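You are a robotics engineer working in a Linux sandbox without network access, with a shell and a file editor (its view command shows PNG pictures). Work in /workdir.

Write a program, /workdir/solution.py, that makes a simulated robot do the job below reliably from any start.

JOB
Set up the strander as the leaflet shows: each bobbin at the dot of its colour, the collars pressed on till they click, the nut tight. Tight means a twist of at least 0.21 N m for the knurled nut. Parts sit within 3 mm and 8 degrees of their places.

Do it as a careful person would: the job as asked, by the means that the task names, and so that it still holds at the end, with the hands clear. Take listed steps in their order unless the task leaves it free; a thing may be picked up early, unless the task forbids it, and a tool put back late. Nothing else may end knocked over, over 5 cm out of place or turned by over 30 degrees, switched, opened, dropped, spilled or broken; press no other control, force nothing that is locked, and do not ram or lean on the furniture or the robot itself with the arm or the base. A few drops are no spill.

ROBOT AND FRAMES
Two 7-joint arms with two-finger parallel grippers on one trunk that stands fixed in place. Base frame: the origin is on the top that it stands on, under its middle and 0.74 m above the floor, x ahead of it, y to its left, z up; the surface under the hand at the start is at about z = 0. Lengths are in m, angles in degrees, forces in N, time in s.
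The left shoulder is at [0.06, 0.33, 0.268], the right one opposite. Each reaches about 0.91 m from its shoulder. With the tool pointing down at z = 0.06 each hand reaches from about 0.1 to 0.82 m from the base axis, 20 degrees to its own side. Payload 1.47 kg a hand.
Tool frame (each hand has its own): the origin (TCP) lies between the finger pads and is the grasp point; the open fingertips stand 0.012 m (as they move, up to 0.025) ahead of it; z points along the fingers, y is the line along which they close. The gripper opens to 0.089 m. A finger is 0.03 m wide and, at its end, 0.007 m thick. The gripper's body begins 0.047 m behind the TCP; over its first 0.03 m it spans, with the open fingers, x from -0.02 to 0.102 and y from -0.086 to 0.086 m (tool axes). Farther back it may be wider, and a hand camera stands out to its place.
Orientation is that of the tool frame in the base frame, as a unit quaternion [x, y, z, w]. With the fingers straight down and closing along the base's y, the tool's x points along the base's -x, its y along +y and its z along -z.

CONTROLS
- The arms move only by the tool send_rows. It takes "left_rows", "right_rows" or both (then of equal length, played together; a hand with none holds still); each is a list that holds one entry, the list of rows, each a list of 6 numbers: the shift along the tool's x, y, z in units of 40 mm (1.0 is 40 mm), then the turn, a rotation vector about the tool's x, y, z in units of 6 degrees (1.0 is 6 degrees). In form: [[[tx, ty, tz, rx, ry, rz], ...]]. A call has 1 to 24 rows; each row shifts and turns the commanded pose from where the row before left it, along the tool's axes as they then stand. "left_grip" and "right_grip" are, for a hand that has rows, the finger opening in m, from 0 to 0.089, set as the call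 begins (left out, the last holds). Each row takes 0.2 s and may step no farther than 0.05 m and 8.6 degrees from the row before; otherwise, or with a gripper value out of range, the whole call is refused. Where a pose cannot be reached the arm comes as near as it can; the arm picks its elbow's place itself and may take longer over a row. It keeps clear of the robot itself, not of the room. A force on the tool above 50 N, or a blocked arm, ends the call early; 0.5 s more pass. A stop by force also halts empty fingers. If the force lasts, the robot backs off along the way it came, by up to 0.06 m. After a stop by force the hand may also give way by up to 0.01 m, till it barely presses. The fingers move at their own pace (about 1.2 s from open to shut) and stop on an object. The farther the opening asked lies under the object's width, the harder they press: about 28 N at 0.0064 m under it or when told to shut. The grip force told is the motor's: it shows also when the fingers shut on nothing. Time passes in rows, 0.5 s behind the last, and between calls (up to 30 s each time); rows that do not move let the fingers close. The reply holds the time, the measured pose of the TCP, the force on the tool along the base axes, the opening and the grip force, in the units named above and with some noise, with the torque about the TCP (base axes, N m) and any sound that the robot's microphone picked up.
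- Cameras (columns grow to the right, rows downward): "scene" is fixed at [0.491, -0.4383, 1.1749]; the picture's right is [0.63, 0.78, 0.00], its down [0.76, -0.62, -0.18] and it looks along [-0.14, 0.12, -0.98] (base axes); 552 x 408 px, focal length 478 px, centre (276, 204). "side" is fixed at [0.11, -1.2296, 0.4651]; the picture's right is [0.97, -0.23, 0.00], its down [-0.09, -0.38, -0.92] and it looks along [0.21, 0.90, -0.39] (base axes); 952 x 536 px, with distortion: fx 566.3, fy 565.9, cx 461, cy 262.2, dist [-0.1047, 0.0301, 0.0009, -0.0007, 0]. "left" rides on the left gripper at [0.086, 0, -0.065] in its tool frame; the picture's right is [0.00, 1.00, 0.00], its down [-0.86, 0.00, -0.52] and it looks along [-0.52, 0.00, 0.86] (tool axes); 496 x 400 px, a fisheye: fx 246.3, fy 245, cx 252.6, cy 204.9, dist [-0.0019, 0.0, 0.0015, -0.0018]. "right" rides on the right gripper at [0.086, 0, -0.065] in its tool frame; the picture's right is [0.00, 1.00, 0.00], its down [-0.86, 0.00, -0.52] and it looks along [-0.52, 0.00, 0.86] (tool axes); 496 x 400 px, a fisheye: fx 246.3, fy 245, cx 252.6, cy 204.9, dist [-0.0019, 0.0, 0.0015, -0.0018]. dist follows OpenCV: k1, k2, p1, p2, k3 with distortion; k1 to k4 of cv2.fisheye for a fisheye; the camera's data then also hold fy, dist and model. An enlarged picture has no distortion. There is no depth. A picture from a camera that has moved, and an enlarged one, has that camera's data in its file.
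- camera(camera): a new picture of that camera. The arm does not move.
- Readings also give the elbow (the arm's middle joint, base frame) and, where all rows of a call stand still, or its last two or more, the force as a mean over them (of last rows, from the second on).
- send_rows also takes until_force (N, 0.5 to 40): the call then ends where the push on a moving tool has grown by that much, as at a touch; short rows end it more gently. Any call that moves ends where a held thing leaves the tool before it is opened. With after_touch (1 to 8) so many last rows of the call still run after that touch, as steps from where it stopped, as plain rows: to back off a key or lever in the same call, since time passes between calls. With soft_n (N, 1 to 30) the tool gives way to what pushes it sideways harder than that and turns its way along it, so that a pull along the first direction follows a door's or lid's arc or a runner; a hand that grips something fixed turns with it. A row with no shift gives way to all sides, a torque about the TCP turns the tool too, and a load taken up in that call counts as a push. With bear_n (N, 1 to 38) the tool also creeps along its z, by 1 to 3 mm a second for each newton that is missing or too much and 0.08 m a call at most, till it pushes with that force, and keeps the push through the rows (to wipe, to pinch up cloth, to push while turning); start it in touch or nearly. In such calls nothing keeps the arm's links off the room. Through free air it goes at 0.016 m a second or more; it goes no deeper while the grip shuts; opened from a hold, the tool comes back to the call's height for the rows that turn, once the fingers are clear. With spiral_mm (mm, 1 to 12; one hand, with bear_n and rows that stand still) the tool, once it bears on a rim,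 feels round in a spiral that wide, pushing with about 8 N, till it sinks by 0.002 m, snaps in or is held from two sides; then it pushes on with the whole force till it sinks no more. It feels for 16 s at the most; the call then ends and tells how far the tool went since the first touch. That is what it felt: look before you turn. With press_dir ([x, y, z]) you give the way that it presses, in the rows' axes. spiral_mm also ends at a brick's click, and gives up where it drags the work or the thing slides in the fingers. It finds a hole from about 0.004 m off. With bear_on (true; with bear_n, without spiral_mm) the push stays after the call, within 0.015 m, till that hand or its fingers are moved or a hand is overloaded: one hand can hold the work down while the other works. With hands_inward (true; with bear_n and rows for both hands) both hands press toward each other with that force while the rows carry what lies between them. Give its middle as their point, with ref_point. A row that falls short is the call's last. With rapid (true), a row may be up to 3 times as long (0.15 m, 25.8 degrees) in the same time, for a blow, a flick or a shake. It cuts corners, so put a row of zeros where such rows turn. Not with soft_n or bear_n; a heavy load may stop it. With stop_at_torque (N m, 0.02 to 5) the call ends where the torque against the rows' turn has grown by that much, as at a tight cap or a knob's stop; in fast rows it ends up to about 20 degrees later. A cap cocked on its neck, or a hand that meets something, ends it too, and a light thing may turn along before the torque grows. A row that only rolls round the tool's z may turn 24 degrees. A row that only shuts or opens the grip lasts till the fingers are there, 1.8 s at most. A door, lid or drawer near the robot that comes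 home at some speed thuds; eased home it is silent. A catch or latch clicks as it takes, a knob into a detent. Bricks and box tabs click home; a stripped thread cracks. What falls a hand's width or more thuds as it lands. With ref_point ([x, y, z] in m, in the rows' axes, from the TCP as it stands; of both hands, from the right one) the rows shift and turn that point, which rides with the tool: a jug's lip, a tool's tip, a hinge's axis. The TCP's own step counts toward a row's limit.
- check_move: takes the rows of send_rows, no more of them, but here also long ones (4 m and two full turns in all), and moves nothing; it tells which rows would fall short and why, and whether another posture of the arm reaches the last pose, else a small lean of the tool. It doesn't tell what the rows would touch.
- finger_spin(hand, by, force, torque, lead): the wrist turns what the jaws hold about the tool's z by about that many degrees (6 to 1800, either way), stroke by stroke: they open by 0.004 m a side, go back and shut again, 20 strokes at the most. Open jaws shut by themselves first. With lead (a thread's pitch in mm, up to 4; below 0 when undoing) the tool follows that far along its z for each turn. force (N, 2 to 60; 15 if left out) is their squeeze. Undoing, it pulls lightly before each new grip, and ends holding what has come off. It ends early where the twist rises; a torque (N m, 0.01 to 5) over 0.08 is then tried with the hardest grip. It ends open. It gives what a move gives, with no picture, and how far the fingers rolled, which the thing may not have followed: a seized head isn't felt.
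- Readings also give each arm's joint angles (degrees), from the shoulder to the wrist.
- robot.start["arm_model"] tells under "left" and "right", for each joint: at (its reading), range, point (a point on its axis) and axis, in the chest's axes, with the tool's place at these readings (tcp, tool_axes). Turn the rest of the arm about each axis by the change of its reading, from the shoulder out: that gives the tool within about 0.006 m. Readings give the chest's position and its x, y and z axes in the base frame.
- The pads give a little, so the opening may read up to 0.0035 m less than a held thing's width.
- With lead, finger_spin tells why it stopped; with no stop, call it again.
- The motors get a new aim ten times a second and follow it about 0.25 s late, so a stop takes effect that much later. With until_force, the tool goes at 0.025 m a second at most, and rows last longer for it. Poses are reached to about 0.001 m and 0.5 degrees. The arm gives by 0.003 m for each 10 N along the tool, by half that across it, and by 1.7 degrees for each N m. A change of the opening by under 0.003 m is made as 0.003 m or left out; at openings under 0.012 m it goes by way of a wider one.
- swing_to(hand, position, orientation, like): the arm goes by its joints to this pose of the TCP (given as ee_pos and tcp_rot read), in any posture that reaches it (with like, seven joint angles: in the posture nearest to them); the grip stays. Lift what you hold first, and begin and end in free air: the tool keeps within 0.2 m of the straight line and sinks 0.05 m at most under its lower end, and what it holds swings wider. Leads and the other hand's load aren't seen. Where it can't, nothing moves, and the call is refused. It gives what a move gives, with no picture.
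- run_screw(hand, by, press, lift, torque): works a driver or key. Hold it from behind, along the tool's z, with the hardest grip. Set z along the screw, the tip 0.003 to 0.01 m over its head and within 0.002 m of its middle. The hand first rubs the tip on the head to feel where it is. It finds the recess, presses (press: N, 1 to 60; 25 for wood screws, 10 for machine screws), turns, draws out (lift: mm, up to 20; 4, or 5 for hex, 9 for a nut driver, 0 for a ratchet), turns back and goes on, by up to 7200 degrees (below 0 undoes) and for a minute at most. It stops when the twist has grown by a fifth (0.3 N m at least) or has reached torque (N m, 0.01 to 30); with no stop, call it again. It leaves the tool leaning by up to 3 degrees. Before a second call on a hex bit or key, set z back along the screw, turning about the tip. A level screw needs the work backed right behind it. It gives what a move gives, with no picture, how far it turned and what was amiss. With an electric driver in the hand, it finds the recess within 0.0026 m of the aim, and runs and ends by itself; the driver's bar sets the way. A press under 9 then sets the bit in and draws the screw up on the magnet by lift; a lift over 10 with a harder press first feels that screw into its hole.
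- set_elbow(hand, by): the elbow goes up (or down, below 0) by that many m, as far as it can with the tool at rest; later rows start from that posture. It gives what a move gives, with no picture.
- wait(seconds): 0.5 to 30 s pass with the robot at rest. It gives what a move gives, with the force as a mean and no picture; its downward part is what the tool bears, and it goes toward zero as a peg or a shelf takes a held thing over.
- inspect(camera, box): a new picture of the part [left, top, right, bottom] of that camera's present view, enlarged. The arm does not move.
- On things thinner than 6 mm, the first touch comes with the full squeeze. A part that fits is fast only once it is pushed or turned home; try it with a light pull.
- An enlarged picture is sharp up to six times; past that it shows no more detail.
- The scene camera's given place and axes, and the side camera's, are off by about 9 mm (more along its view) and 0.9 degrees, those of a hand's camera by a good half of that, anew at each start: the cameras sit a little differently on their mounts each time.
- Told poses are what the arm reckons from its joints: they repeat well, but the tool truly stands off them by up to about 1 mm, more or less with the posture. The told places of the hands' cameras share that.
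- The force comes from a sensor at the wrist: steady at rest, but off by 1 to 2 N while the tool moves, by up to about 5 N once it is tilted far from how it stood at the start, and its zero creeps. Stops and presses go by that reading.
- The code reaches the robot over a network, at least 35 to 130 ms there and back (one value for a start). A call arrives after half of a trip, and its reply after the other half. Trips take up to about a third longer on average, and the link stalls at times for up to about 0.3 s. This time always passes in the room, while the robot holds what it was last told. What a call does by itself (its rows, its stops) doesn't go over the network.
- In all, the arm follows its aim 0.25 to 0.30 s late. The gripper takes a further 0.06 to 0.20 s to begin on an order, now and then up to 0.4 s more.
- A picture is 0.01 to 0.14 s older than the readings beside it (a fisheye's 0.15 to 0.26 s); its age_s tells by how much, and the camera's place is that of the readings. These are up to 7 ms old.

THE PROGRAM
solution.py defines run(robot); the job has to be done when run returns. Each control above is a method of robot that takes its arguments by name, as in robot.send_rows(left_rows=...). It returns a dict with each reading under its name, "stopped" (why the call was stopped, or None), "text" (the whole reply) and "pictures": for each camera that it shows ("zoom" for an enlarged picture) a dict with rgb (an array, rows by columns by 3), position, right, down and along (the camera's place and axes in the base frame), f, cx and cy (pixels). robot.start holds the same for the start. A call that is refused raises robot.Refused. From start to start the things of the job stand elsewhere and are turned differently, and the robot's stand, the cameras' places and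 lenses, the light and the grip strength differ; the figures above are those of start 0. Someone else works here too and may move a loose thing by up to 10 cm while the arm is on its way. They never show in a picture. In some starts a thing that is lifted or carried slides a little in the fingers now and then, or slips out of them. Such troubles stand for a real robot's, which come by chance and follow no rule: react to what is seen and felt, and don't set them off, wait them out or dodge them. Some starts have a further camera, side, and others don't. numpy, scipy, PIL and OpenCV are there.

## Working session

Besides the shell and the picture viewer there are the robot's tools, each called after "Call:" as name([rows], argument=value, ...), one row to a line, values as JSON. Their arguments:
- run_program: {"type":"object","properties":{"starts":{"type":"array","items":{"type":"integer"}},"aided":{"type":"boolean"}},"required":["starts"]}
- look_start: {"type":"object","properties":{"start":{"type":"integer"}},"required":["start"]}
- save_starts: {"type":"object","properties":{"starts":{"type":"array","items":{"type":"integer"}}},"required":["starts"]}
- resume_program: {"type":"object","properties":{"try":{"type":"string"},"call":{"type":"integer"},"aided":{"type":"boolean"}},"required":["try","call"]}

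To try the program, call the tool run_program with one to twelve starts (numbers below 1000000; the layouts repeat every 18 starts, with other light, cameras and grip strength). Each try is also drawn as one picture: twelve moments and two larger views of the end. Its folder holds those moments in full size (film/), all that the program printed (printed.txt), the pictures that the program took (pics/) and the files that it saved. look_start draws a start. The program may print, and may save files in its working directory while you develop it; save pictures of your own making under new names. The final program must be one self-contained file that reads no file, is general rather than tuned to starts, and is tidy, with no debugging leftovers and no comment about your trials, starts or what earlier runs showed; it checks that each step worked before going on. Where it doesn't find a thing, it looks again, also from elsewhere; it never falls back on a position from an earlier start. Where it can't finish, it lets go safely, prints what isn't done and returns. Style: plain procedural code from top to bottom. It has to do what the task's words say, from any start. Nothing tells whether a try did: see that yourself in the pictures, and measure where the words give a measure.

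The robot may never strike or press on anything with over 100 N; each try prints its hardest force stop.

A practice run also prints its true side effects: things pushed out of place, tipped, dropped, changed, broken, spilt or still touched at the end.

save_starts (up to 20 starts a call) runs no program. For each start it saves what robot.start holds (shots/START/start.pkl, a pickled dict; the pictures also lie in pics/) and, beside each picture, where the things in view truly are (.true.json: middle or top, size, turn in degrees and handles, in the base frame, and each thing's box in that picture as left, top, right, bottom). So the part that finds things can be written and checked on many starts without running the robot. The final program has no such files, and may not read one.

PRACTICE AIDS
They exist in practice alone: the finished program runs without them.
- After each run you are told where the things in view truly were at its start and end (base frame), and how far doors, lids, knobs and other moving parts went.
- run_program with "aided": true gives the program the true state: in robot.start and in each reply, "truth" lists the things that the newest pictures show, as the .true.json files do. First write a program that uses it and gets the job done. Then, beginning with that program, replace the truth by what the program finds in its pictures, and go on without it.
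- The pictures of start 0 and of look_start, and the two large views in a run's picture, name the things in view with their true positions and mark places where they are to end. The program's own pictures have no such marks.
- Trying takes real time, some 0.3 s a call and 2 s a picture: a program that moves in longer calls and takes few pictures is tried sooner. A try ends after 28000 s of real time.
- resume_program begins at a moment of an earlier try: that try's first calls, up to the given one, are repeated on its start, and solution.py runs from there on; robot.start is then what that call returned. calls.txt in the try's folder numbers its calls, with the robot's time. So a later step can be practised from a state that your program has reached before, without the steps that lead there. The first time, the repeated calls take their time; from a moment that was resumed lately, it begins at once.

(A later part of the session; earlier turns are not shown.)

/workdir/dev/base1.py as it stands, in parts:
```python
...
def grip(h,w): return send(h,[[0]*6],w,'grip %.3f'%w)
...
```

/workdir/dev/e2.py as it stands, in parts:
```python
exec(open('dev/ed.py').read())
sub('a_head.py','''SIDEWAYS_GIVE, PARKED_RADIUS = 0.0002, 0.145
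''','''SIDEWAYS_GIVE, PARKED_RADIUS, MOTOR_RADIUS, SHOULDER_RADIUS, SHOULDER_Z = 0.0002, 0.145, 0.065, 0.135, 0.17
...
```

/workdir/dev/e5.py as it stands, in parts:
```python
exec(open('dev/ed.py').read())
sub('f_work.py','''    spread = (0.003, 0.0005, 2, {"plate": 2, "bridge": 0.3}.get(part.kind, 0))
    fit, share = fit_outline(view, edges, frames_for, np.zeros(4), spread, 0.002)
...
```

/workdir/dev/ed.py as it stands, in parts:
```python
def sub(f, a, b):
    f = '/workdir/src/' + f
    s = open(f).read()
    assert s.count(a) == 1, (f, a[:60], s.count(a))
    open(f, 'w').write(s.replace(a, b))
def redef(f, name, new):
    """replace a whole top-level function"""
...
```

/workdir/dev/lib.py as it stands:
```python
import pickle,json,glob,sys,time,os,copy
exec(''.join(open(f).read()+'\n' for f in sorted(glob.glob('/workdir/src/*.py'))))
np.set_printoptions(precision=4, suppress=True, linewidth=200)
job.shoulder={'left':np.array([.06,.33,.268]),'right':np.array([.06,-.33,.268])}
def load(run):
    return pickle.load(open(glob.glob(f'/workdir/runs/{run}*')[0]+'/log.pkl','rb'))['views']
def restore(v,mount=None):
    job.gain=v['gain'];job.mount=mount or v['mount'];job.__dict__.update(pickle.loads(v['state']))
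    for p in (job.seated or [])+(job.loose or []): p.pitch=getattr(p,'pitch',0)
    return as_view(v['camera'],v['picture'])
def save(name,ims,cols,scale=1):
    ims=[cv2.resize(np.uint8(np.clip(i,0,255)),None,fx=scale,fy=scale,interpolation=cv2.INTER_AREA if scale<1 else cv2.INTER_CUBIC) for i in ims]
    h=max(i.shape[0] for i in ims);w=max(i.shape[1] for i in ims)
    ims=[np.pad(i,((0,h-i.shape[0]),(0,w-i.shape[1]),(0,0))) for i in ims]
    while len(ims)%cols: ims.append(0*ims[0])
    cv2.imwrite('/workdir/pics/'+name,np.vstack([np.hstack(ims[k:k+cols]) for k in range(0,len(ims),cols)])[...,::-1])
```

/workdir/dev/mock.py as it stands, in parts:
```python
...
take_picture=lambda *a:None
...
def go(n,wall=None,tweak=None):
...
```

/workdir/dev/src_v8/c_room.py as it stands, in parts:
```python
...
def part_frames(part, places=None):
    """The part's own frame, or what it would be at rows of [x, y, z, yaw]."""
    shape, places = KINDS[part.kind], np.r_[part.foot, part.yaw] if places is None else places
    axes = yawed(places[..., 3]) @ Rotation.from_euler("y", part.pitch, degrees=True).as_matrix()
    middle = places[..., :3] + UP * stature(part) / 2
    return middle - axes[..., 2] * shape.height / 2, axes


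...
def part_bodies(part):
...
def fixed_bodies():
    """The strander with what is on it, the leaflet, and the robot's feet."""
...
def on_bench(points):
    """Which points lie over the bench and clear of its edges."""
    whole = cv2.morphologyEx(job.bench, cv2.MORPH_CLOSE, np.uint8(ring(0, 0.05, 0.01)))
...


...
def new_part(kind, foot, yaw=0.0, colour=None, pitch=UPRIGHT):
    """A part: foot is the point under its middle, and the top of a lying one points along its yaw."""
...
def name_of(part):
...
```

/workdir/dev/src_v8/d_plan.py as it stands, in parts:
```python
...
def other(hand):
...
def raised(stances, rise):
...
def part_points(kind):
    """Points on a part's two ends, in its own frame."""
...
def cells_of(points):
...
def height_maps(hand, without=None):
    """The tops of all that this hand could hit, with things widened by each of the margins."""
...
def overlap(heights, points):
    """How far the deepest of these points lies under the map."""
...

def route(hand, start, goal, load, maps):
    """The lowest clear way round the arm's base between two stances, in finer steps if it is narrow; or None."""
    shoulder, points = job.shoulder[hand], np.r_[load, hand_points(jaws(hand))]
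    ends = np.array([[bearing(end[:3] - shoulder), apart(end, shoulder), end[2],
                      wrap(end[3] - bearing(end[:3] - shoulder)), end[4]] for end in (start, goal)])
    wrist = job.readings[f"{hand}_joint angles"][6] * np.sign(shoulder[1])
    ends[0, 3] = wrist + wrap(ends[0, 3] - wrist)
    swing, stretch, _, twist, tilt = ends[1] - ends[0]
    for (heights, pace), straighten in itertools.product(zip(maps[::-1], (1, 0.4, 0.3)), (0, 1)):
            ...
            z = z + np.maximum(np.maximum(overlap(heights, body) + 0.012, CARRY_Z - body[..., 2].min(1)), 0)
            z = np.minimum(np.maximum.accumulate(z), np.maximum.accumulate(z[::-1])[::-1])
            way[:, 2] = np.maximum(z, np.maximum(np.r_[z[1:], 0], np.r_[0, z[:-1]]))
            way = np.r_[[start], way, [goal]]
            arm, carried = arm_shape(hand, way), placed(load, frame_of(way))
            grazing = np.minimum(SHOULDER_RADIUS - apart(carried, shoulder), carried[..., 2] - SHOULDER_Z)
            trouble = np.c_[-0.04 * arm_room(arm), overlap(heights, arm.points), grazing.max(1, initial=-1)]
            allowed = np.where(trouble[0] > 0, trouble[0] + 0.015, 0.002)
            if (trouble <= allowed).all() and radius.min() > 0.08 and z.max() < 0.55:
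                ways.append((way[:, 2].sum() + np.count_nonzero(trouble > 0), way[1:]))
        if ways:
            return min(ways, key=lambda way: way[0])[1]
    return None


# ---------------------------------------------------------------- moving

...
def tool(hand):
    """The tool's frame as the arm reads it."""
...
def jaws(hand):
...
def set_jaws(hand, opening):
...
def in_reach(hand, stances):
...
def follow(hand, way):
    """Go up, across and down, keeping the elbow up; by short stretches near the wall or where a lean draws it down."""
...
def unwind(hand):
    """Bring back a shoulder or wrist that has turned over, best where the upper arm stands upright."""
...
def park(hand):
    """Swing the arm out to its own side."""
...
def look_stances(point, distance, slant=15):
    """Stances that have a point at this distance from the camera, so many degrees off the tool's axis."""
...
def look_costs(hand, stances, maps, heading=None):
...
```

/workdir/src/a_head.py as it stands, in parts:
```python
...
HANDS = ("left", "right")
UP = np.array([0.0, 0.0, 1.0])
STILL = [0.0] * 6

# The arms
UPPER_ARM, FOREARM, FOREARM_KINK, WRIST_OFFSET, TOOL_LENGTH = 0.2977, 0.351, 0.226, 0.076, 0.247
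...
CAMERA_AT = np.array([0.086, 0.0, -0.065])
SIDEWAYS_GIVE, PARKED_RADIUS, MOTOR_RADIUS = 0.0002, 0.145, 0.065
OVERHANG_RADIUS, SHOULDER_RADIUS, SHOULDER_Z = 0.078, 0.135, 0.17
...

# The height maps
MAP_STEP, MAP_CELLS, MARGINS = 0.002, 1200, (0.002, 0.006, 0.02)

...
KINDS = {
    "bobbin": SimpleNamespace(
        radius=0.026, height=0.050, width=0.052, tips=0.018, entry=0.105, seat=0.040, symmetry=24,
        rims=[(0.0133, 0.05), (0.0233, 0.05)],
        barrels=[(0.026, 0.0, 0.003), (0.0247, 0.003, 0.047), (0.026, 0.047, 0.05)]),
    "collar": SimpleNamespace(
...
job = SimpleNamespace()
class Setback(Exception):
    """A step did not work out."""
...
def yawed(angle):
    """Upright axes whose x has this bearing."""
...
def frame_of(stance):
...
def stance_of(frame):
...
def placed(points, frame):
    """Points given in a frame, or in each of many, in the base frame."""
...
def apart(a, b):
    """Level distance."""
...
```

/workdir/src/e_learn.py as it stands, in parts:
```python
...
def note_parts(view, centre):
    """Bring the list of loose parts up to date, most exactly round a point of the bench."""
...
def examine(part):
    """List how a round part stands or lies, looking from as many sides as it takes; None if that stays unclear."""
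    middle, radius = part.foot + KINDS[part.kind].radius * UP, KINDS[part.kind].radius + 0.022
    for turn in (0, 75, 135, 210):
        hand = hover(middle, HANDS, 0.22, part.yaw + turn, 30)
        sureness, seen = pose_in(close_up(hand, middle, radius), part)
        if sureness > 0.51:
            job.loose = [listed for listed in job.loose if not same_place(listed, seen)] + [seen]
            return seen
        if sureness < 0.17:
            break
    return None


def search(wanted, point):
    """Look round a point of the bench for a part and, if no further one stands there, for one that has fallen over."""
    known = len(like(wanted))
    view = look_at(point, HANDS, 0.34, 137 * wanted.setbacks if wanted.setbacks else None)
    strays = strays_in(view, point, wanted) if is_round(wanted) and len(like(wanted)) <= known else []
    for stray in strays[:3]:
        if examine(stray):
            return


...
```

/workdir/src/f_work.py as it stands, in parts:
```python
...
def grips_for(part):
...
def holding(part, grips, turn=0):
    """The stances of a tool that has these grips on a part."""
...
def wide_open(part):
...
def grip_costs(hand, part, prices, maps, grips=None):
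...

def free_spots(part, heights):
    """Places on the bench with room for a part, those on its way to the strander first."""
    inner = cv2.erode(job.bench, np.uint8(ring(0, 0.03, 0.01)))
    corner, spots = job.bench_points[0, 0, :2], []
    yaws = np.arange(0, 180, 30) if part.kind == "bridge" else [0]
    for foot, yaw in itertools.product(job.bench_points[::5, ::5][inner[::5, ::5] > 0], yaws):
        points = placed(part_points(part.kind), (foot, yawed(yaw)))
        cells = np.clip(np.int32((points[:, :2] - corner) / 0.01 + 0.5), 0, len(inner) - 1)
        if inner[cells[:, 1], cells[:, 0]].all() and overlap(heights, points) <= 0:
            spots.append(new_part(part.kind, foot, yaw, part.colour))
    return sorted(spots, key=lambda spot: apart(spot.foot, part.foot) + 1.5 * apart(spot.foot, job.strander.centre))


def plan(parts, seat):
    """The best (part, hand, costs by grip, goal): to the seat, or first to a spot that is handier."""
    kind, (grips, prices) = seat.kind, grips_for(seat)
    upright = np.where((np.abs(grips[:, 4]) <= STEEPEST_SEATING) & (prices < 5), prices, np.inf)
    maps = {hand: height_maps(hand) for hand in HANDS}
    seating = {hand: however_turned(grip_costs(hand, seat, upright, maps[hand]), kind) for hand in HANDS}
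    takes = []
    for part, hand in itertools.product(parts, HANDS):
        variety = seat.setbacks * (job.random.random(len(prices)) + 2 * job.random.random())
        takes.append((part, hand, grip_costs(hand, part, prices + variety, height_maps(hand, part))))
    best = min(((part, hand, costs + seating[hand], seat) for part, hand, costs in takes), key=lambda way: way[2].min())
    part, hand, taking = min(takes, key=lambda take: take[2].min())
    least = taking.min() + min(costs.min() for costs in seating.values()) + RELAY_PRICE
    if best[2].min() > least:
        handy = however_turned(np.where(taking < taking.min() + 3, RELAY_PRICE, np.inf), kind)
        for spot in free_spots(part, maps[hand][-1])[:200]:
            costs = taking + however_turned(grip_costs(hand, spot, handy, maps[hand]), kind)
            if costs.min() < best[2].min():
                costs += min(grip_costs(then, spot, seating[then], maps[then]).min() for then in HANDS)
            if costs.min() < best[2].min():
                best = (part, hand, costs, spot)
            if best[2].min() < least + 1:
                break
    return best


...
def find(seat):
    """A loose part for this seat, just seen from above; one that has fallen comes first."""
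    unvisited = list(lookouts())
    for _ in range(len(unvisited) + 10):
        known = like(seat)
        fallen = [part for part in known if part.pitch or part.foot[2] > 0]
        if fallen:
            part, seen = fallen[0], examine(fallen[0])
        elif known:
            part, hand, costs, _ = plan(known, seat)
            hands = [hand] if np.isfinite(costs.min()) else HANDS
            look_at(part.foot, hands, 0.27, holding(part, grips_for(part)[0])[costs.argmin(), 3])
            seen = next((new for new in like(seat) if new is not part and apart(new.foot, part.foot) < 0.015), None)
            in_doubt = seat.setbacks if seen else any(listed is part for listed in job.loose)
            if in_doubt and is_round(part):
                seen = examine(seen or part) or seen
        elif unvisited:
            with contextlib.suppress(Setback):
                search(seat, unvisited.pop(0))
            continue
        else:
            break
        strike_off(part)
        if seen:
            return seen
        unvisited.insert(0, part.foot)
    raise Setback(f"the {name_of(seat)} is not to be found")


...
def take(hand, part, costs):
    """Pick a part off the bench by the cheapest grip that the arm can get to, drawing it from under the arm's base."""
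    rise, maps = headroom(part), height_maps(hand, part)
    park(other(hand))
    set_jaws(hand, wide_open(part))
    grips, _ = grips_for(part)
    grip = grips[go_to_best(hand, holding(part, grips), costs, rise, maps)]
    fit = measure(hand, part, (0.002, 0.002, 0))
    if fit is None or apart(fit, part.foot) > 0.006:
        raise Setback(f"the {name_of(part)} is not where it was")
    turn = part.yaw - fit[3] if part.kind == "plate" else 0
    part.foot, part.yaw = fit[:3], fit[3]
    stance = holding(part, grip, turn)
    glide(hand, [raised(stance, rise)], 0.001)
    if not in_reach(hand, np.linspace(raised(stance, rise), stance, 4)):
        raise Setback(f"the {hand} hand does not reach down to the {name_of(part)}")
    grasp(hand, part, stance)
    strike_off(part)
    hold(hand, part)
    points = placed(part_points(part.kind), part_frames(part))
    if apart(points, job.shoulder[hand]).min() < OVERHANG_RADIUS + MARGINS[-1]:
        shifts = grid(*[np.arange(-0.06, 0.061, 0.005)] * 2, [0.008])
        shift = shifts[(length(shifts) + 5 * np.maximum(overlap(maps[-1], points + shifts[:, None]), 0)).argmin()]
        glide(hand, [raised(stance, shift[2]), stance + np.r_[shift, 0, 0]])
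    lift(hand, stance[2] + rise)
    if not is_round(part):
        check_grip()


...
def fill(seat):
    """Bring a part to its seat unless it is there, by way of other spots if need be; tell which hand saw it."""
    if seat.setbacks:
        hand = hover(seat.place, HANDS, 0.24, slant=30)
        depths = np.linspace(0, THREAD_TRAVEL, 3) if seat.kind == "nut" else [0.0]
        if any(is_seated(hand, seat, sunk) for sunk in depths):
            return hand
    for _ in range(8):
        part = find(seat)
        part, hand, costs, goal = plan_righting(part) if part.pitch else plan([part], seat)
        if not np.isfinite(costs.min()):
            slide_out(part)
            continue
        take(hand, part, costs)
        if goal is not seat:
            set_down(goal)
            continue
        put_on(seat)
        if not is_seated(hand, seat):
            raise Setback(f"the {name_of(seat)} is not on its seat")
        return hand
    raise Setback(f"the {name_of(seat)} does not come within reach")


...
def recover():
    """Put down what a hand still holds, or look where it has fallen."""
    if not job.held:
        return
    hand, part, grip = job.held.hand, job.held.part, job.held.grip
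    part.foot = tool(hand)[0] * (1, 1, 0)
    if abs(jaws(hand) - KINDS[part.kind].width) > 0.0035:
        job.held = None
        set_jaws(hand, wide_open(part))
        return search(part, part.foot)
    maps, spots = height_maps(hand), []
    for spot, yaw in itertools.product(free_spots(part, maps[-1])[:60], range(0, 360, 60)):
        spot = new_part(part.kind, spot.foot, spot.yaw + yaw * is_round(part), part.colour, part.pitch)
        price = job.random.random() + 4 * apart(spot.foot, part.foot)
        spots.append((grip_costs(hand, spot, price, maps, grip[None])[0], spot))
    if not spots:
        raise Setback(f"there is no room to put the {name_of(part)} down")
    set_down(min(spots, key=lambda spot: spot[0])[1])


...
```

```bash
cd /workdir; cat dev/mkworld.py; cat > /tmp/t.py <<'E'
exec(open('/workdir/dev/lib.py').read())
W=pickle.load(open('/workdir/dev/worlds.pkl','rb'))
for n in range(18):
    w=W[n];c=w['strander'].centre;A=yawed(w['wall_yaw'])
    L={k:np.array([((p.foot-c)@A)[:2] for p in w['loose'] if p.kind==k]) for k in KINDS}
    far=max(min(apart(p.foot,s) for s in job.shoulder.values()) for p in w['loose']); near=min(min(apart(p.foot,s) for s in job.shoulder.values()) for p in w['loose'])
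    print(n,c[:2].round(3),round(w['wall_yaw']),'bob',L['bobbin'].min(0).round(2),L['bobbin'].max(0).round(2),'col',L['collar'].min(0).round(2),L['collar'].max(0).round(2),*[k[:3]+str(L[k][0].round(2)) for k in ('plate','nut','bridge','die')],'%.2f %.2f'%(near,far))
E
python3 /tmp/t.py | sed 's/  */ /g;s/\[ /[/g;s/ \]/]/g'
```

```text
exec(open('/workdir/dev/lib.py').read())
LAY=pickle.load(open('dev/lay.pkl','rb'));ref=pickle.load(open('dev/str.pkl','rb'));W={}
for L in range(18):
    s=pickle.load(open(f'shots/{L}/start.pkl','rb'));job.gain={};job.mount={};job.seated=[];job.bench=0
    cams=('scene',)+HANDS;job.gain={c:balance(c,s['pictures'][c]) for c in cams}
    V=[as_view(c,s['pictures'][c]) for c in cams]
    # shift each view so that parts land on the truth
    sc,c,yaw=max([strander_in(v) for v in V],key=lambda f:f[0]);job.strander=SimpleNamespace(centre=c,yaw=yaw);find_leaflet(V)
    cs=[]
    for v in V[1:]:
        found,_=parts_in(v,v.position,0.45);d=[]
        for p in found:
            m=sorted([np.array(t['centre'])*(1,1,0)-p.foot for t in LAY[L] if t['name'].split()[-1]==p.kind],key=length)[0]
            if length(m)<0.03:d.append(m)
        if d: v.position=v.position+np.median(d,0);cs.append(strander_in(v))
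    sc,c,yaw=max(cs,key=lambda f:f[0]);job.strander=SimpleNamespace(centre=c,yaw=0 if L==15 else 90);find_leaflet(V)
    for v in V: note_bench(v)
    parts=[]
    for t in LAY[L]:
        k=t['name'].split()[-1];p=new_part(k,np.array(t['centre'])*(1,1,0),t['yaw'],t['name'].split()[0] if k=='bobbin' else None)
        if not any(apart(q.foot,p.foot)<0.01 for q in parts): parts.append(p)
    W[L]=dict(strander=job.strander,leaflet=job.leaflet,wall_yaw=job.wall_yaw,wall=wall_body(),bench=job.bench,bench_points=job.bench_points,loose=parts)
    print(L,c,len(parts),end=' | ')
pickle.dump(W,open('dev/worlds.pkl','wb'))
0 [0.325 -0.25] 0 bob [-0.14 0.14] [0.22 0.34] col [-0.09 -0.31] [0.12 -0.12] pla[0.13 -0.45] nut[0.28 -0.31] bri[-0.18 -0.33] die[0.12 -0.21] 0.18 0.59
1 [0.325 -0.25] 0 bob [-0.18 0.11] [0.12 0.31] col [-0.11 -0.37] [0.15 -0.07] pla[0.22 -0.35] nut[0.14 -0.46] bri[-0.24 -0.38] die[-0.02 -0.49] 0.22 0.56
2 [0.325 -0.05] 0 bob [-0.11 0.18] [0.26 0.36] col [-0.14 -0.32] [0.03 -0.04] pla[0.13 -0.18] nut[0.16 -0.3] bri[0. -0.5] die[0.04 -0.38] 0.14 0.53
3 [0.325 0.25] 0 bob [-0.14 0.2] [0.17 0.34] col [-0.15 -0.31] [0.2 -0.09] pla[0.14 -0.19] nut[0.23 -0.37] bri[-0.22 -0.39] die[0.03 -0.35] 0.19 0.55
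4 [0.325 0.05] 0 bob [-0.14 0.09] [0.14 0.37] col [-0.12 -0.36] [0.09 -0.11] pla[0.11 -0.27] nut[0.23 -0.37] bri[-0.05 -0.47] die[0.11 -0.17] 0.18 0.49
5 [0.325 0.05] 0 bob [-0.18 0.1] [0.11 0.39] col [-0.12 -0.37] [0.12 -0.16] pla[0.16 -0.24] nut[0.02 -0.39] bri[-0.16 0.] die[-0.16 -0.35] 0.11 0.45
6 [0.325 0.25] 0 bob [-0.17 0.14] [0.16 0.4] col [-0.14 -0.32] [0.13 -0.12] pla[0.15 -0.16] nut[0.13 -0.41] bri[-0.11 -0.47] die[0.19 -0.3] 0.19 0.53
7 [0.325 0.05] 0 bob [-0.22 0.1] [0.22 0.33] col [-0.07 -0.37] [0.07 -0.19] pla[0.2 -0.3] nut[0.17 -0.42] bri[-0.18 -0.18] die[-0.02 -0.51] 0.18 0.49
8 [0.325 0.1] 0 bob [-0.2 0.11] [0.17 0.39] col [-0.1 -0.36] [0.15 -0.08] pla[0.14 -0.23] nut[0.15 -0.35] bri[-0.1 -0.38] die[-0.23 -0.2] 0.11 0.52
9 [0.325 0.25] 0 bob [-0.21 0.11] [0.12 0.41] col [-0.02 -0.38] [0.14 -0.09] pla[-0.25 -0.12] nut[0.25 -0.3] bri[-0.03 -0.5] die[-0.09 -0.34] 0.15 0.58
10 [0.325 0.] 0 bob [-0.18 0.13] [0.16 0.42] col [-0.07 -0.33] [0.16 -0.04] pla[0.18 -0.21] nut[0.24 -0.34] bri[-0.15 -0.11] die[0.16 -0.43] 0.17 0.51
11 [0.325 -0.25] 0 bob [-0.14 0.14] [0.1 0.4] col [-0.12 -0.34] [0.04 -0.13] pla[0.2 -0.28] nut[0.1 -0.33] bri[-0.26 -0.34] die[0.1 -0.14] 0.15 0.51
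12 [0.325 -0.25] 0 bob [-0.16 0.14] [0.12 0.35] col [-0.18 -0.29] [0.14 -0.09] pla[0.3 -0.33] nut[0.11 -0.22] bri[-0.12 -0.5] die[-0.14 -0.23] 0.18 0.62
13 [0.325 -0.25] 0 bob [-0.16 0.16] [0.26 0.35] col [-0.11 -0.36] [0.09 -0.09] pla[0.05 -0.43] nut[0.13 -0.17] bri[-0.23 -0.34] die[0.14 -0.3] 0.16 0.58
14 [0.325 0.1] 0 bob [-0.12 0.19] [0.08 0.42] col [-0.12 -0.34] [0.06 -0.18] pla[0.11 -0.48] nut[0.14 -0.38] bri[-0.2 0.01] die[-0.25 -0.18] 0.16 0.40
15 [0.55 -0.025] -90 bob [-0.2 0.11] [0.26 0.32] col [-0.13 -0.35] [0.13 -0.18] pla[0.14 -0.19] nut[0.11 -0.42] bri[-0.2 -0.13] die[0.07 -0.37] 0.21 0.87
16 [0.325 0.25] 0 bob [-0.22 0.2] [0.12 0.4] col [-0.06 -0.45] [0.11 -0.18] pla[0.12 -0.28] nut[-0.07 -0.48] bri[-0.13 -0.27] die[-0.27 -0.14] 0.19 0.50
17 [0.325 -0.05] 0 bob [-0.19 0.15] [0.17 0.34] col [-0.09 -0.45] [0.06 -0.17] pla[0.13 -0.16] nut[0.3 -0.28] bri[-0.09 -0.46] die[-0.14 -0.06] 0.11 0.57
```

```bash
cd /workdir; cat > dev/mix.py <<'E'
"""mock on made-up layouts: the stand of one layout, the parts of another, jittered"""
src=open('/workdir/dev/mock.py').read().split("if __name__")[0]
exec(src)
W0=copy.deepcopy(W)
def made_up(seed):
    rng=np.random.default_rng(seed);a,b=rng.integers(18,size=2)
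    if seed%6==0: a=15
    w=copy.deepcopy(W0[a]);vars(job).update(w);job.seated=[]
    job.shoulder={'left':np.array([.06,.33,.268]),'right':np.array([.06,-.33,.268])}
    cb,Ab=W0[b]['strander'].centre,yawed(W0[b]['wall_yaw']);ca,Aa=w['strander'].centre,yawed(w['wall_yaw'])
    job.loose=[];job.snags=[]
    for p in sorted(copy.deepcopy(W0[b]['loose']),key=lambda p:p.kind!='bridge'):
        home=ca+Aa@((p.foot-cb)@Ab)
        H=np.zeros((MAP_CELLS,MAP_CELLS),np.float32)
        for plan_,top in fixed_bodies()+[x for q in job.loose for x in part_bodies(q)]:
            cv2.fillConvexPoly(H,cells_of(plan_),1.0);cv2.polylines(H,[cells_of(plan_)],True,1.0,int(2*(0.025 if p.kind!='bridge' else 0.015)/MAP_STEP))
        for k in range(3000):
            q=new_part(p.kind,home+np.r_[rng.normal(0,0.03+k*0.0002,2),0],rng.random()*360,p.colour)
            pts=placed(part_points(q.kind),part_frames(q))
            if overlap(H,pts)<=0 and on_bench(pts).all() and min(apart(q.foot,s) for s in job.shoulder.values())<0.88 and q.foot[0]>0.04: break
        job.loose.append(q)
    w['loose']=job.loose
    return a,b,w
if __name__=='__main__':
    for seed in range(int(sys.argv[1]),int(sys.argv[2])):
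        a,b,w=made_up(seed);W[a]=w;print('seed',seed,'parts',b,end=' ');go(a)
        left=[(name_of(p),p.foot[:2].round(3).tolist(),round(p.yaw)) for p in job.loose]
        if left: print('   left',left[:16],flush=True)
E
export OMP_NUM_THREADS=1; (timeout 560 python3 dev/mix.py 0 30 > /tmp/mix0.txt 2>&1 &); timeout 560 python3 dev/mix.py 30 60 > /tmp/mix1.txt 2>&1; sleep 5; cat /tmp/mix0.txt /tmp/mix1.txt | sed -E 's/wall None start gap.*\)\) / /' | cut -c1-220
```

```text
seed 0 parts 11 15 15  16s
seed 1 parts 9 8 8  13s
seed 2 parts 4 15 15  17s
seed 3 parts 1 14 14  15s
seed 4 parts 16 13 13  14s
seed 5 parts 14 12 12  12s
seed 6 parts 9 Trying again: the right hand finds no way.
Trying again: the right hand finds no way.
Trying again: the right hand finds no way.
Trying again: the right hand finds no way.
Trying again: the right hand finds no way.
Trying again: the right hand finds no way.
Trying again: the right hand finds no way.
Trying again: the right hand finds no way.
  GAVE UP nut the right hand finds no way
15 15  24s
   left [('bridge', [0.104, 0.007], 90), ('die', [0.215, 0.033], 238), ('nut', [0.209, -0.28], 16)]
seed 7 parts 11 17 17  11s
seed 8 parts 5 12 12  12s
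seed 9 parts 15 7 7  10s
seed 10 parts 17 13 13  9s
seed 11 parts 2 2 2  9s
seed 12 parts 4 Trying again: the right hand finds no way.
Trying again: the right hand finds no way.
Trying again: the right hand finds no way.
Trying again: the right hand finds no way.
Trying again: the right hand finds no way.
Trying again: the right hand finds no way.
Trying again: the right hand finds no way.
Trying again: the right hand finds no way.
  GAVE UP bridge the right hand finds no way
15 15  18s
   left [('die', [0.417, -0.139], 357)]
seed 13 parts 15 Trying again: the right hand finds no way.
16 16  13s
seed 14 parts 14 2 2  10s
seed 15 parts 12 16 16  12s
seed 16 parts 10 Trying again: the right hand finds no way.
Trying again: the right hand finds no way.
Trying again: the right hand finds no way.
Trying again: the right hand finds no way.
Trying again: the right hand finds no way.
Trying again: the right hand finds no way.
Trying again: the right hand finds no way.
Trying again: the right hand finds no way.
  GAVE UP bridge the right hand finds no way
9 9  23s
   left [('die', [0.466, -0.186], 71)]
seed 17 parts 15 13 13  17s
seed 18 parts 7 Trying again: the right hand finds no way.
Trying again: the right hand finds no way.
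Trying again: the right hand finds no way.
Trying again: the right hand finds no way.
Trying again: the right hand finds no way.
Trying again: the right hand finds no way.
Trying again: the right hand finds no way.
Trying again: the right hand finds no way.
  GAVE UP plate the right hand finds no way
15 15  23s
   left [('bridge', [0.336, 0.179], 30), ('die', [0.14, -0.064], 113), ('nut', [0.102, -0.147], 23)]
seed 19 parts 7 10 10  11s
seed 20 parts 5 16 16  11s
seed 21 parts 14 Trying again: the right hand finds no way.
Trying again: the right hand finds no way.
Trying again: the right hand finds no way.
Trying again: the right hand finds no way.
Trying again: the right hand finds no way.
Trying again: the right hand finds no way.
Trying again: the right hand finds no way.
Trying again: the right hand finds no way.
  GAVE UP bridge the right hand finds no way
5 5  17s
   left [('die', [0.078, -0.158], 122)]
seed 22 parts 6 13 13  10s
seed 23 parts 12 0 0  10s
seed 24 parts 5 Trying again: the right hand finds no way.
Trying again: the right hand finds no way.
Trying again: the right hand finds no way.
15 15  14s
seed 25 parts 2 9 9  10s
seed 26 parts 8 15 15  12s
seed 27 parts 12 0 0  10s
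seed 28 parts 15 11 11  10s
seed 30 parts 4 15 15  16s
seed 31 parts 16 9 9  13s
seed 32 parts 2 Trying again: no hand can get at the yellow bobbin.
Trying again: no hand can get at the yellow bobbin.
15 15  21s
seed 33 parts 7 Trying again: the right hand finds no way.
15 15  19s
seed 34 parts 0 1 1  16s
seed 35 parts 6 1 1  12s
seed 36 parts 3 Trying again: the right hand finds no way.
Trying again: the right hand finds no way.
Trying again: the right hand finds no way.
Trying again: the right hand finds no way.
Trying again: the right hand finds no way.
Trying again: the right hand finds no way.
Trying again: the right hand finds no way.
Trying again: the right hand finds no way.
  GAVE UP collar the right hand finds no way
15 15  17s
   left [('bridge', [0.196, 0.198], 193), ('plate', [0.335, -0.144], 324), ('die', [0.211, -0.025], 152), ('collar', [0.215, -0.29], 0), ('nut', [0.159, -0.232], 327)]
seed 37 parts 12 2 2  10s
seed 38 parts 8 4 4  11s
seed 39 parts 9 17 17  10s
seed 40 parts 13 10 10  10s
seed 41 parts 17 11 11  8s
seed 42 parts 13 15 15  10s
seed 43 parts 11 9 9  10s
seed 44 parts 2 Trying again: no hand can get at the collar.
Trying again: no hand can get at the collar.
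Trying again: no hand can get at the collar.
Trying again: no hand can get at the collar.
Trying again: no hand can get at the collar.
Trying again: no hand can get at the collar.
Trying again: no hand can get at the collar.
Trying again: no hand can get at the collar.
  GAVE UP collar no hand can get at the collar
12 12  16s
   left [('bridge', [0.33, -0.745], 349), ('plate', [0.418, -0.505], 36), ('die', [0.425, -0.65], 218), ('collar', [0.163, -0.306], 223), ('nut', [0.529, -0.541], 181)]
seed 45 parts 10 Trying again: the right hand finds no way.
Trying again: the right hand finds no way.
Trying again: the right hand finds no way.
Trying again: the right hand finds no way.
Trying again: the right hand finds no way.
Trying again: the right hand finds no way.
Trying again: the right hand finds no way.
Trying again: the right hand finds no way.
  GAVE UP bridge the right hand finds no way
16 16  20s
   left [('die', [0.494, -0.192], 178)]
seed 46 parts 16 9 9  11s
seed 47 parts 13 1 1  11s
seed 48 parts 6 15 15  16s
seed 49 parts 6 0 0  11s
seed 50 parts 14 14 14  11s
seed 51 parts 16 6 6  11s
seed 52 parts 11 17 17  13s
seed 53 parts 0 13 13  12s
seed 54 parts 4 Trying again: the right hand finds no way.
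Trying again: the right hand finds no way.
Trying again: the right hand finds no way.
Trying again: the right hand finds no way.
Trying again: the right hand finds no way.
Trying again: the right hand finds no way.
Trying again: the right hand finds no way.
Trying again: the right hand finds no way.
  GAVE UP nut the right hand finds no way
15 15  13s
   left [('bridge', [0.082, 0.056], 335), ('die', [0.414, -0.142], 96), ('nut', [0.169, -0.256], 315)]
seed 55 parts 14 17 17  16s
seed 56 parts 13 6 6  10s
seed 57 parts 12 1 1  10s
seed 58 parts 5 9 9  11s
seed 59 parts 10 14 14  11s
```

```bash
cd /workdir; cat > dev/mixd.py <<'E'
exec(open('/workdir/dev/mix.py').read().split("if __name__=='__main__'")[0])
import traceback
_g=go_to_best;CASES=[]
def go_to_best(hand,stances,costs,rise,maps,load=np.zeros((0,3))):
    try: return _g(hand,stances,costs,rise,maps,load)
    except Setback:
        if len(CASES)<int(os.environ.get('N',3)):
            print('   FAIL',[f.name for f in traceback.extract_stack()[-4:-1]],hand,'from',stance_of(job.aim[hand]).round(3),'J',np.round(job.readings[hand+'_joint angles']),'finite',np.isfinite(costs).sum(),'best',stances[costs.argmin()].round(3),'%.1f'%costs.min(), job.held and (job.held.part.foot.round(3),round(job.held.part.yaw),job.held.grip.round(3)))
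        CASES.append(dict(args=(hand,stances,costs,rise,maps,load),job=copy.deepcopy({k:v for k,v in vars(job).items() if k not in('robot','mishaps')})) if len(CASES)<2 else None)
        raise
print_=print
def print(*a,**k):
    if not str(a[0]).startswith('Trying'): print_(*a,**k)
for seed in map(int,sys.argv[1:]):
    CASES.clear();a,b,w=made_up(seed);W[a]=w;print('seed',seed);go(a);pickle.dump(CASES[:2],open(f'/tmp/case{seed}.pkl','wb'))
E
export OMP_NUM_THREADS=1; (python3 dev/mixd.py 12 16 21 45 > /tmp/a.txt 2>&1 &); python3 dev/mixd.py 6 18 36 54 > /tmp/b.txt 2>&1; sleep 3; cat /tmp/a.txt /tmp/b.txt | grep -v "wall None" | sed 's/array//g;s/  */ /g;s/\[ /[/g;s/ \]/]/g' | cut -c1-260
```

```text
seed 12
 FAIL ['fill', 'put_on', 'carry'] right from [0.107 0.052 0.092 93.158 0.] J [54. -3. 29. 145. 2. 38. -12.] finite 2 best [0.55 -0.025 0.212 -0. -0.] 0.3 (([0.107, 0.052, 0.]), 93, ([0. , 0. , 0.027, -0. , -0.]))
 FAIL ['recover', 'set_down', 'carry'] right from [0.107 0.052 0.092 93.158 0.] J [54. -3. 29. 145. 2. 38. -12.] finite 2 best [0.05 0.1 0.027 150. -0.] 3.9 (([0.107, 0.052, 0.]), 93, ([0. , 0. , 0.027, -0. , -0.]))
 FAIL ['recover', 'set_down', 'carry'] right from [0.107 0.052 0.092 93.158 0.] J [54. -3. 29. 145. 2. 38. -12.] finite 2 best [0.05 0.1 0.027 150. -0.] 6.9 (([0.107, 0.052, 0.]), 93, ([0. , 0. , 0.027, -0. , -0.]))
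 GAVE UP bridge the right hand finds no way
seed 16
 FAIL ['fill', 'put_on', 'carry'] right from [0.191 0.084 0.092 115.172 0.] J [26. 8. 47. 135. -10. 40. -35.] finite 1 best [0.325 0.25 0.212 450. 0.] 0.1 (([0.191, 0.084, 0.]), 295, ([0. , 0. , 0.027, 180. , -0.]))
 FAIL ['recover', 'set_down', 'carry'] right from [0.191 0.084 0.092 115.172 0.] J [26. 8. 47. 135. -10. 40. -35.] finite 2 best [0.25 -0.05 0.027 510. 0.] 0.2 (([0.191, 0.084, 0.]), 295, ([0. , 0. , 0.027, 180. , -0.]))
 FAIL ['recover', 'set_down', 'carry'] right from [0.191 0.084 0.092 115.172 0.] J [26. 8. 47. 135. -10. 40. -35.] finite 2 best [0.15 -0.1 0.027 180. 0.] 0.3 (([0.191, 0.084, 0.]), 295, ([0. , 0. , 0.027, 180. , -0.]))
 GAVE UP bridge the right hand finds no way
seed 21
 FAIL ['fill', 'put_on', 'carry'] right from [0.102 0.068 0.092 78.692 0.] J [52. 0. 31. 142. -0. 38. 5.] finite 1 best [0.327 0.056 0.212 75. 0.] 0.0 (([0.101, 0.062, 0.]), 94, ([0.006, -0.002, 0.027, -15. , 0.]))
 FAIL ['recover', 'set_down', 'carry'] right from [0.102 0.068 0.092 78.692 0.] J [52. 0. 31. 142. -0. 38. 5.] finite 2 best [0.304 -0.346 0.027 45. 0.] 0.1 (([0.102, 0.068, 0.]), 94, ([0.006, -0.002, 0.027, -15. , 0.]))
 FAIL ['recover', 'set_down', 'carry'] right from [0.102 0.068 0.092 78.692 0.] J [52. 0. 31. 142. -0. 38. 5.] finite 2 best [0.402 -0.344 0.027 75. 0.] 0.0 (([0.102, 0.068, 0.]), 94, ([0.006, -0.002, 0.027, -15. , 0.]))
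 GAVE UP bridge the right hand finds no way
seed 6
 FAIL ['find', 'look_at', 'hover'] right from [0.55 -0.025 0.216 90. 0.] J [27. 21. 5. 91. -2. 68. -57.] finite 2 best [0.166 -0.28 0.27 0. 10.] 2.0 None
 FAIL ['find', 'look_at', 'hover'] right from [0.55 0.009 0.293 90. 0.] J [30. 25. 6. 74. -3. 82. -54.] finite 2 best [0.166 -0.28 0.27 0. 10.] 5.0 None
 FAIL ['find', 'look_at', 'hover'] right from [0.55 0.009 0.293 90. 0.] J [30. 25. 6. 74. -3. 82. -54.] finite 2 best [0.166 -0.28 0.27 0. 10.] 8.1 None
 GAVE UP nut the right hand finds no way
seed 18
 FAIL ['fill', 'set_down', 'carry'] right from [0.186 -0.221 0.099 -63.751 55.] J [66. -8. 15. 159. -27. 78. 163.] finite 1 best [0.114 0.1 0.034 180. 55.] 0.5 (([0.192, -0.234, 0.]), 116, ([0.014, -0. , 0.034, 180. , 55.]))
 FAIL ['recover', 'set_down', 'carry'] right from [0.186 -0.221 0.099 -63.751 55.] J [66. -8. 15. 159. -27. 78. 163.] finite 1 best [0.114 0.1 0.034 180. 55.] 3.5 (([0.186, -0.221, 0.]), 116, ([0.014, -0. , 0.034, 180. , 55.]))
 FAIL ['recover', 'set_down', 'carry'] right from [0.186 -0.221 0.099 -63.751 55.] J [66. -8. 15. 159. -27. 78. 163.] finite 1 best [0.114 0.1 0.034 180. 55.] 6.5 (([0.186, -0.221, 0.]), 116, ([0.014, -0. , 0.034, 180. , 55.]))
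 GAVE UP plate the right hand finds no way
seed 36
 FAIL ['find', 'look_at', 'hover'] right from [0.648 -0.279 0.36 5. 0.] J [20. 28. -25. 60. 11. 95. -6.] finite 3 best [0.172 -0.29 0.27 0. 10.] 3.0 None
 FAIL ['find', 'look_at', 'hover'] right from [0.66 -0.069 0.234 0. 0.] J [35. 41. -21. 59. 14. 82. 17.] finite 3 best [0.172 -0.29 0.27 0. 10.] 5.0 None
 FAIL ['find', 'look_at', 'hover'] right from [0.66 -0.069 0.234 0. 0.] J [35. 41. -21. 59. 14. 82. 17.] finite 3 best [0.172 -0.29 0.27 0. 10.] 8.0 None
 GAVE UP collar the right hand finds no way
seed 54
 FAIL ['find', 'look_at', 'hover'] right from [0.648 -0.279 0.36 5. 0.] J [19. 28. -22. 60. 10. 94. -5.] finite 0 best [0.221 -0.256 0.19 0. -20.] inf None
 FAIL ['find', 'look_at', 'hover'] right from [0.584 -0.025 0.293 0. 0.] J [42. 28. -17. 69. 8. 84. 26.] finite 0 best [0.221 -0.256 0.19 0. -20.] inf None
 FAIL ['find', 'look_at', 'hover'] right from [0.584 -0.025 0.293 0. 0.] J [42. 28. -17. 69. 8. 84. 26.] finite 0 best [0.221 -0.256 0.19 0. -20.] inf None
 GAVE UP nut the right hand finds no way
```

```bash
cd /workdir; cat > /tmp/t.py <<'E'
exec(open('/workdir/dev/lib.py').read())
src=open('/workdir/src/d_plan.py').read()
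r=src[src.index('def route('):src.index('# ---------------------------------------------------------------- moving')]
r=r.replace("            if (trouble <= allowed)","            if pace==0.3 and bulge in (0,0.1): print('   ',straighten,bulge,'trouble',trouble.max(0).round(3),'at',trouble.argmax(0),'/',len(way),'z',z.max().round(3),'r',radius.min().round(3),'span',arm.span.min().round(3),'bend',arm.bend.min().round(2),'wall',arm.off_wall.min().round(3))\n            if (trouble <= allowed)")
exec(r)
for seed in (6,18,36):
    c=pickle.load(open(f'/tmp/case{seed}.pkl','rb'))[0];vars(job).update(c['job']);hand,stances,costs,rise,maps,load=c['args']
    print(seed);route(hand,stance_of(job.aim[hand]),raised(stances[costs.argmin()],rise),load,maps)
E
python3 /tmp/t.py
```

```text
6
    0 0 trouble [ 0.303  1.623 -1.   ] at [62 65  0] / 74 z 0.271 r 0.117 span 0.236 bend 0.87 wall -0.151
    0 0.1 trouble [ 0.301  1.621 -1.   ] at [106 110   0] / 119 z 0.271 r 0.117 span 0.238 bend 0.86 wall -0.15
    1 0 trouble [ 0.301  1.628 -1.   ] at [64 67  0] / 74 z 0.271 r 0.117 span 0.239 bend 0.89 wall -0.151
    1 0.1 trouble [ 0.299  1.621 -1.   ] at [108 111   0] / 119 z 0.271 r 0.117 span 0.24 bend 0.91 wall -0.15
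18
    0 0 trouble [ 0.244  1.532 -0.09 ] at [46 46  1] / 120 z 0.106 r 0.167 span 0.114 bend -0.32 wall -0.122
    0 0.1 trouble [ 0.112 -0.128 -0.09 ] at [62  5  1] / 120 z 0.106 r 0.167 span 0.225 bend -0.41 wall 0.02
    1 0 trouble [ 0.333  1.561 -0.048] at [33 33 31] / 144 z 0.137 r 0.167 span 0.163 bend 0.59 wall -0.167
    1 0.1 trouble [ 0.19   1.461 -0.065] at [28 26 17] / 144 z 0.137 r 0.167 span 0.209 bend 0.58 wall -0.095
36
    0 0 trouble [ 0.238 -0.114 -1.   ] at [65 77  0] / 78 z 0.36 r 0.119 span 0.244 bend 0.96 wall -0.119
    0 0.1 trouble [ 0.246 -0.114 -1.   ] at [110 122   0] / 123 z 0.36 r 0.119 span 0.242 bend 0.94 wall -0.123
    1 0 trouble [ 0.241 -0.114 -1.   ] at [68 77  0] / 78 z 0.36 r 0.119 span 0.245 bend 0.98 wall -0.12
    1 0.1 trouble [ 0.246 -0.114 -1.   ] at [112 122   0] / 123 z 0.36 r 0.119 span 0.243 bend 0.96 wall -0.123
```

```bash
cd /workdir; cat > /tmp/e3.py <<'E'
exec(open('/workdir/dev/ed.py').read())
sub('a_head.py', '''# The height maps
''', '''# Views of a point of the bench, as further distance, further slant and price
FALLBACK_VIEWS = ((0, 0, 0), (0.08, 0, 1), (0.08, 20, 4), (0.16, -10, 5))

# The height maps
''')
redef('e_learn.py', 'hover', '''
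def hover(point, distance, slant=15, heading=None, preferred=HANDS):
    """Aim the camera of the hand that can do it best down at a point; tell which hand."""
    views = [look_stances(point, distance + farther, slant + steeper) for farther, steeper, _ in FALLBACK_VIEWS]
    stances, prices = np.concatenate(views), np.repeat([price for *_, price in FALLBACK_VIEWS], len(views[0]))
    sights = placed(CAMERA_AT[None], frame_of(stances))[:, 0] - point
    prices = np.where(apart(sights, (0, 0)) < 1.2 * sights[:, 2], prices, np.inf)
    maps = {hand: height_maps(hand) for hand in HANDS}
    costs = {hand: look_costs(hand, stances, maps[hand], heading) + prices + (hand in job.parked)
             + 6 * (hand not in preferred) for hand in HANDS}
    hand = min(HANDS, key=lambda hand: costs[hand].min())
    park(other(hand))
    unwind(hand)
    go_to_best(hand, stances, costs[hand], 0, maps[hand])
    return hand
''')
redef('e_learn.py', 'look_at', '''
def look_at(point, distance, **wishes):
    view = take_picture(hover(point, distance, **wishes))
    note_parts(view, point)
    return view
''')
sub('e_learn.py', 'hover(middle, HANDS, 0.22, part.yaw + turn, 30)', 'hover(middle, 0.22, 30, part.yaw + turn)')
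sub('e_learn.py', 'look_at(point, HANDS, 0.34, 137 *', 'look_at(point, 0.34, heading=137 *')
sub('f_work.py', '''            hands = [hand] if np.isfinite(costs.min()) else HANDS
            look_at(part.foot, hands, 0.27, holding(part, grips_for(part)[0])[costs.argmin(), 3])
''', '''            heading = holding(part, grips_for(part)[0])[costs.argmin(), 3]
            look_at(part.foot, 0.27, heading=heading, preferred=[hand] if np.isfinite(costs.min()) else HANDS)
''')
sub('f_work.py', 'hover(seat.place, HANDS, 0.24, slant=30)', 'hover(seat.place, 0.24, 30)')
sub('f_work.py', '''        variety = seat.setbacks * (job.random.random(len(prices)) + 2 * job.random.random())
        takes.append((part, hand, grip_costs(hand, part, prices + variety, height_maps(hand, part))))
''', '''        variety = seat.setbacks * (job.random.random(len(prices)) + 2 * job.random.random())
        hemmed_in = np.inf if gap_to(part, other(hand)) < PARKED_RADIUS + MARGINS[1] else 0
        takes.append((part, hand, grip_costs(hand, part, prices + variety + hemmed_in, height_maps(hand, part))))
''')
sub('f_work.py', '''def free_spots(part, heights):
''', '''def gap_to(part, hand):
    """How near a part comes to the axis of this hand's shoulder."""
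    return apart(placed(part_points(part.kind), part_frames(part)), job.shoulder[hand]).min()


def free_spots(part, heights):
''')
sub('f_work.py', '''    points = placed(part_points(part.kind), part_frames(part))
    if apart(points, job.shoulder[hand]).min() < OVERHANG_RADIUS + MARGINS[-1]:
''', '''    if gap_to(part, hand) < OVERHANG_RADIUS + MARGINS[-1]:
        points = placed(part_points(part.kind), part_frames(part))
''')
sub('f_work.py', '''    part.foot = tool(hand)[0] * (1, 1, 0)
    if abs(jaws(hand) - KINDS[part.kind].width) > 0.0035:
        job.held = None
        set_jaws(hand, wide_open(part))
        return search(part, part.foot)
    maps, spots = height_maps(hand), []
''', '''    stance = stance_of(tool(hand))
    part.yaw += stance[3] - holding(part, grip)[3]
    part.foot = (part.foot + stance[:3] - holding(part, grip)[:3]) * (1, 1, 0)
    if abs(jaws(hand) - KINDS[part.kind].width) > 0.0035:
        job.held = None
        set_jaws(hand, wide_open(part))
        return search(part, part.foot)
    maps, spots = height_maps(hand), []
    points = placed(part_points(part.kind), part_frames(part))
    if overlap(maps[0], points) <= 0.001 and on_bench(points).all():
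        spots.append((grip_costs(hand, part, 0, maps, grip[None])[0], part))
''')
E
python3 /tmp/e3.py; grep -n "look_at\|hover" dev/hooks.py dev/mock.py dev/z_exp5.py dev/z_exp8.py
export OMP_NUM_THREADS=1; (python3 dev/mixd.py 12 16 21 45 44 > /tmp/a.txt 2>&1 &); python3 dev/mixd.py 6 18 36 54 32 > /tmp/b.txt 2>&1; sleep 3; cat /tmp/a.txt /tmp/b.txt | grep -v "wall None" | sed 's/array//g;s/  */ /g;s/\[ /[/g;s/ \]/]/g' | cut -c1-260
```

```text
dev/hooks.py:49:_trace('look_at', lambda a, r: (a[0], len(job.loose)))
seed 12
seed 16
seed 21
seed 45
seed 44
 GAVE UP collar no hand can get at the collar
seed 6
 FAIL ['find', 'look_at', 'hover'] right from [0.55 -0.025 0.216 90. 0.] J [27. 21. 5. 91. -2. 68. -57.] finite 3 best [0.166 -0.28 0.27 0. 10.] 2.0 None
 FAIL ['find', 'look_at', 'hover'] right from [0.55 0.009 0.293 90. 0.] J [30. 25. 6. 74. -3. 82. -54.] finite 3 best [0.166 -0.28 0.27 0. 10.] 5.0 None
 FAIL ['find', 'look_at', 'hover'] right from [0.55 0.009 0.293 90. 0.] J [30. 25. 6. 74. -3. 82. -54.] finite 3 best [0.166 -0.28 0.27 0. 10.] 8.1 None
seed 18
 FAIL ['fill', 'set_down', 'carry'] right from [0.186 -0.221 0.099 -63.751 55.] J [66. -8. 15. 159. -27. 78. 163.] finite 1 best [0.114 0.1 0.034 180. 55.] 0.5 (([0.192, -0.234, 0.]), 116, ([0.014, -0. , 0.034, 180. , 55.]))
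seed 36
 FAIL ['find', 'look_at', 'hover'] right from [0.648 -0.279 0.36 5. 0.] J [20. 28. -25. 60. 11. 95. -6.] finite 5 best [0.172 -0.29 0.27 0. 10.] 3.0 None
 FAIL ['find', 'look_at', 'hover'] right from [0.66 -0.069 0.234 0. 0.] J [35. 41. -21. 59. 14. 82. 17.] finite 5 best [0.172 -0.29 0.27 0. 10.] 5.0 None
 FAIL ['find', 'look_at', 'hover'] right from [0.66 -0.069 0.234 0. 0.] J [35. 41. -21. 59. 14. 82. 17.] finite 5 best [0.178 -0.355 0.238 240. 10.] 6.4 None
 GAVE UP collar the right hand finds no way
seed 54
 FAIL ['find', 'look_at', 'hover'] right from [0.648 -0.279 0.36 5. 0.] J [19. 28. -22. 60. 10. 94. -5.] finite 4 best [0.197 -0.24 0.248 30. 20.] 7.3 None
 FAIL ['find', 'look_at', 'hover'] right from [0.584 -0.025 0.293 0. 0.] J [42. 28. -17. 69. 8. 84. 26.] finite 4 best [0.169 -0.331 0.238 270. 10.] 8.2 None
 FAIL ['find', 'look_at', 'hover'] right from [0.584 -0.025 0.293 0. 0.] J [42. 28. -17. 69. 8. 84. 26.] finite 4 best [0.197 -0.24 0.248 30. 20.] 9.3 None
seed 32
```

```bash
cd /workdir; cat > /tmp/e4.py <<'E'
exec(open('/workdir/dev/ed.py').read())
redef('d_plan.py', 'go_to_best', '''
def ways_to(hand, stances, costs, rise, maps, load=NO_LOAD):
    """The clear ways to places straight above the cheapest of these stances, as (which stance, way)."""
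    for choice in np.argsort(costs)[:min(np.isfinite(costs).sum(), 12)]:
        way = route(hand, stance_of(job.aim[hand]), raised(stances[choice], rise), load, maps)
        if way is not None:
            yield choice, way


def go_to_best(hand, stances, costs, rise, maps, load=NO_LOAD):
    """Travel to a place straight above the cheapest of these stances that the arm can get to; tell which."""
    for choice, way in ways_to(hand, stances, costs, rise, maps, load):
        if in_reach(hand, np.r_[way, [stances[choice]]]):
            job.parked.discard(hand)
            follow(hand, way)
            return choice
    job.snags.append((hand, stances[costs.argmin()]))
    raise Setback(f"the {hand} hand finds no way")
''')
sub('a_head.py', 'STILL = [0.0] * 6\n', 'STILL = [0.0] * 6\nNO_LOAD = np.zeros((0, 3))\n')
sub('e_learn.py', '''    hand = min(HANDS, key=lambda hand: costs[hand].min())
    park(other(hand))
''', '''
    def least_cost(hand):
        return next((costs[hand][choice] for choice, _ in ways_to(hand, stances, costs[hand], 0, maps[hand])), np.inf)

    hand = min(HANDS, key=least_cost)
    park(other(hand))
''')
E
python3 /tmp/e4.py
export OMP_NUM_THREADS=1; cat > /tmp/mixs.sh <<'E'
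#!/bin/bash
# mixs.sh a b c : seeds a..b and b..c on two cores, only troubles shown
export OMP_NUM_THREADS=1; cd /workdir
python3 dev/mix.py $1 $2 > /tmp/mix0.txt 2>&1 &
python3 dev/mix.py $2 $3 > /tmp/mix1.txt 2>&1; wait
cat /tmp/mix0.txt /tmp/mix1.txt | python3 -c "
import sys,re,collections
T=sys.stdin.read().split('seed ')[1:];print(len(T),'seeds')
for t in T:
    if 'Trying' in t or 'GAVE' in t or 'Traceback' in t:
        print(t.split()[0],'stand',re.findall(r'(\d+) \d+ wall None',t),dict(collections.Counter(re.findall('Trying again: (.*)',t))),re.findall('GAVE UP.*|Traceback[\s\S]*',t),re.findall('left (\[.*)',t) if 'GAVE' in t else '')
"
E
chmod +x /tmp/mixs.sh; cp /tmp/mixs.sh dev/mixs.sh; python3 dev/mixd.py 6 36 54 2>&1 | grep -v "wall None" | sed 's/array//g;s/  */ /g;s/\[ /[/g;s/ \]/]/g' | cut -c1-260;  dev/mixs.sh 60 90 120
```

```text
seed 6
seed 36
 FAIL ['mount', 'fill', 'take'] right from [0.648 -0.279 0.36 5. 0.] J [20. 28. -25. 60. 11. 95. -6.] finite 2 best [0.211 -0.277 0.031 285.022 55.] 25.7 None
 FAIL ['mount', 'fill', 'take'] right from [0.648 -0.279 0.36 5. 0.] J [20. 28. -25. 60. 11. 94. -6.] finite 2 best [0.215 -0.276 0.031 270.022 55.] 29.7 None
 FAIL ['mount', 'fill', 'take'] right from [0.648 -0.279 0.36 5. 0.] J [20. 28. -25. 60. 11. 94. -6.] finite 2 best [0.215 -0.276 0.031 270.022 55.] 34.3 None
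 GAVE UP collar the right hand finds no way
seed 54
60 seeds
82 stand ['12'] {'no hand can get at the die.': 8} ['GAVE UP die no hand can get at the die'] ["[('die', [0.162, -0.306], 233)]"]
86 stand ['17'] {'the right hand finds no way.': 1} [] <string>:6: SyntaxWarning: invalid escape sequence '\s'
<string>:6: SyntaxWarning: invalid escape sequence '\['
```

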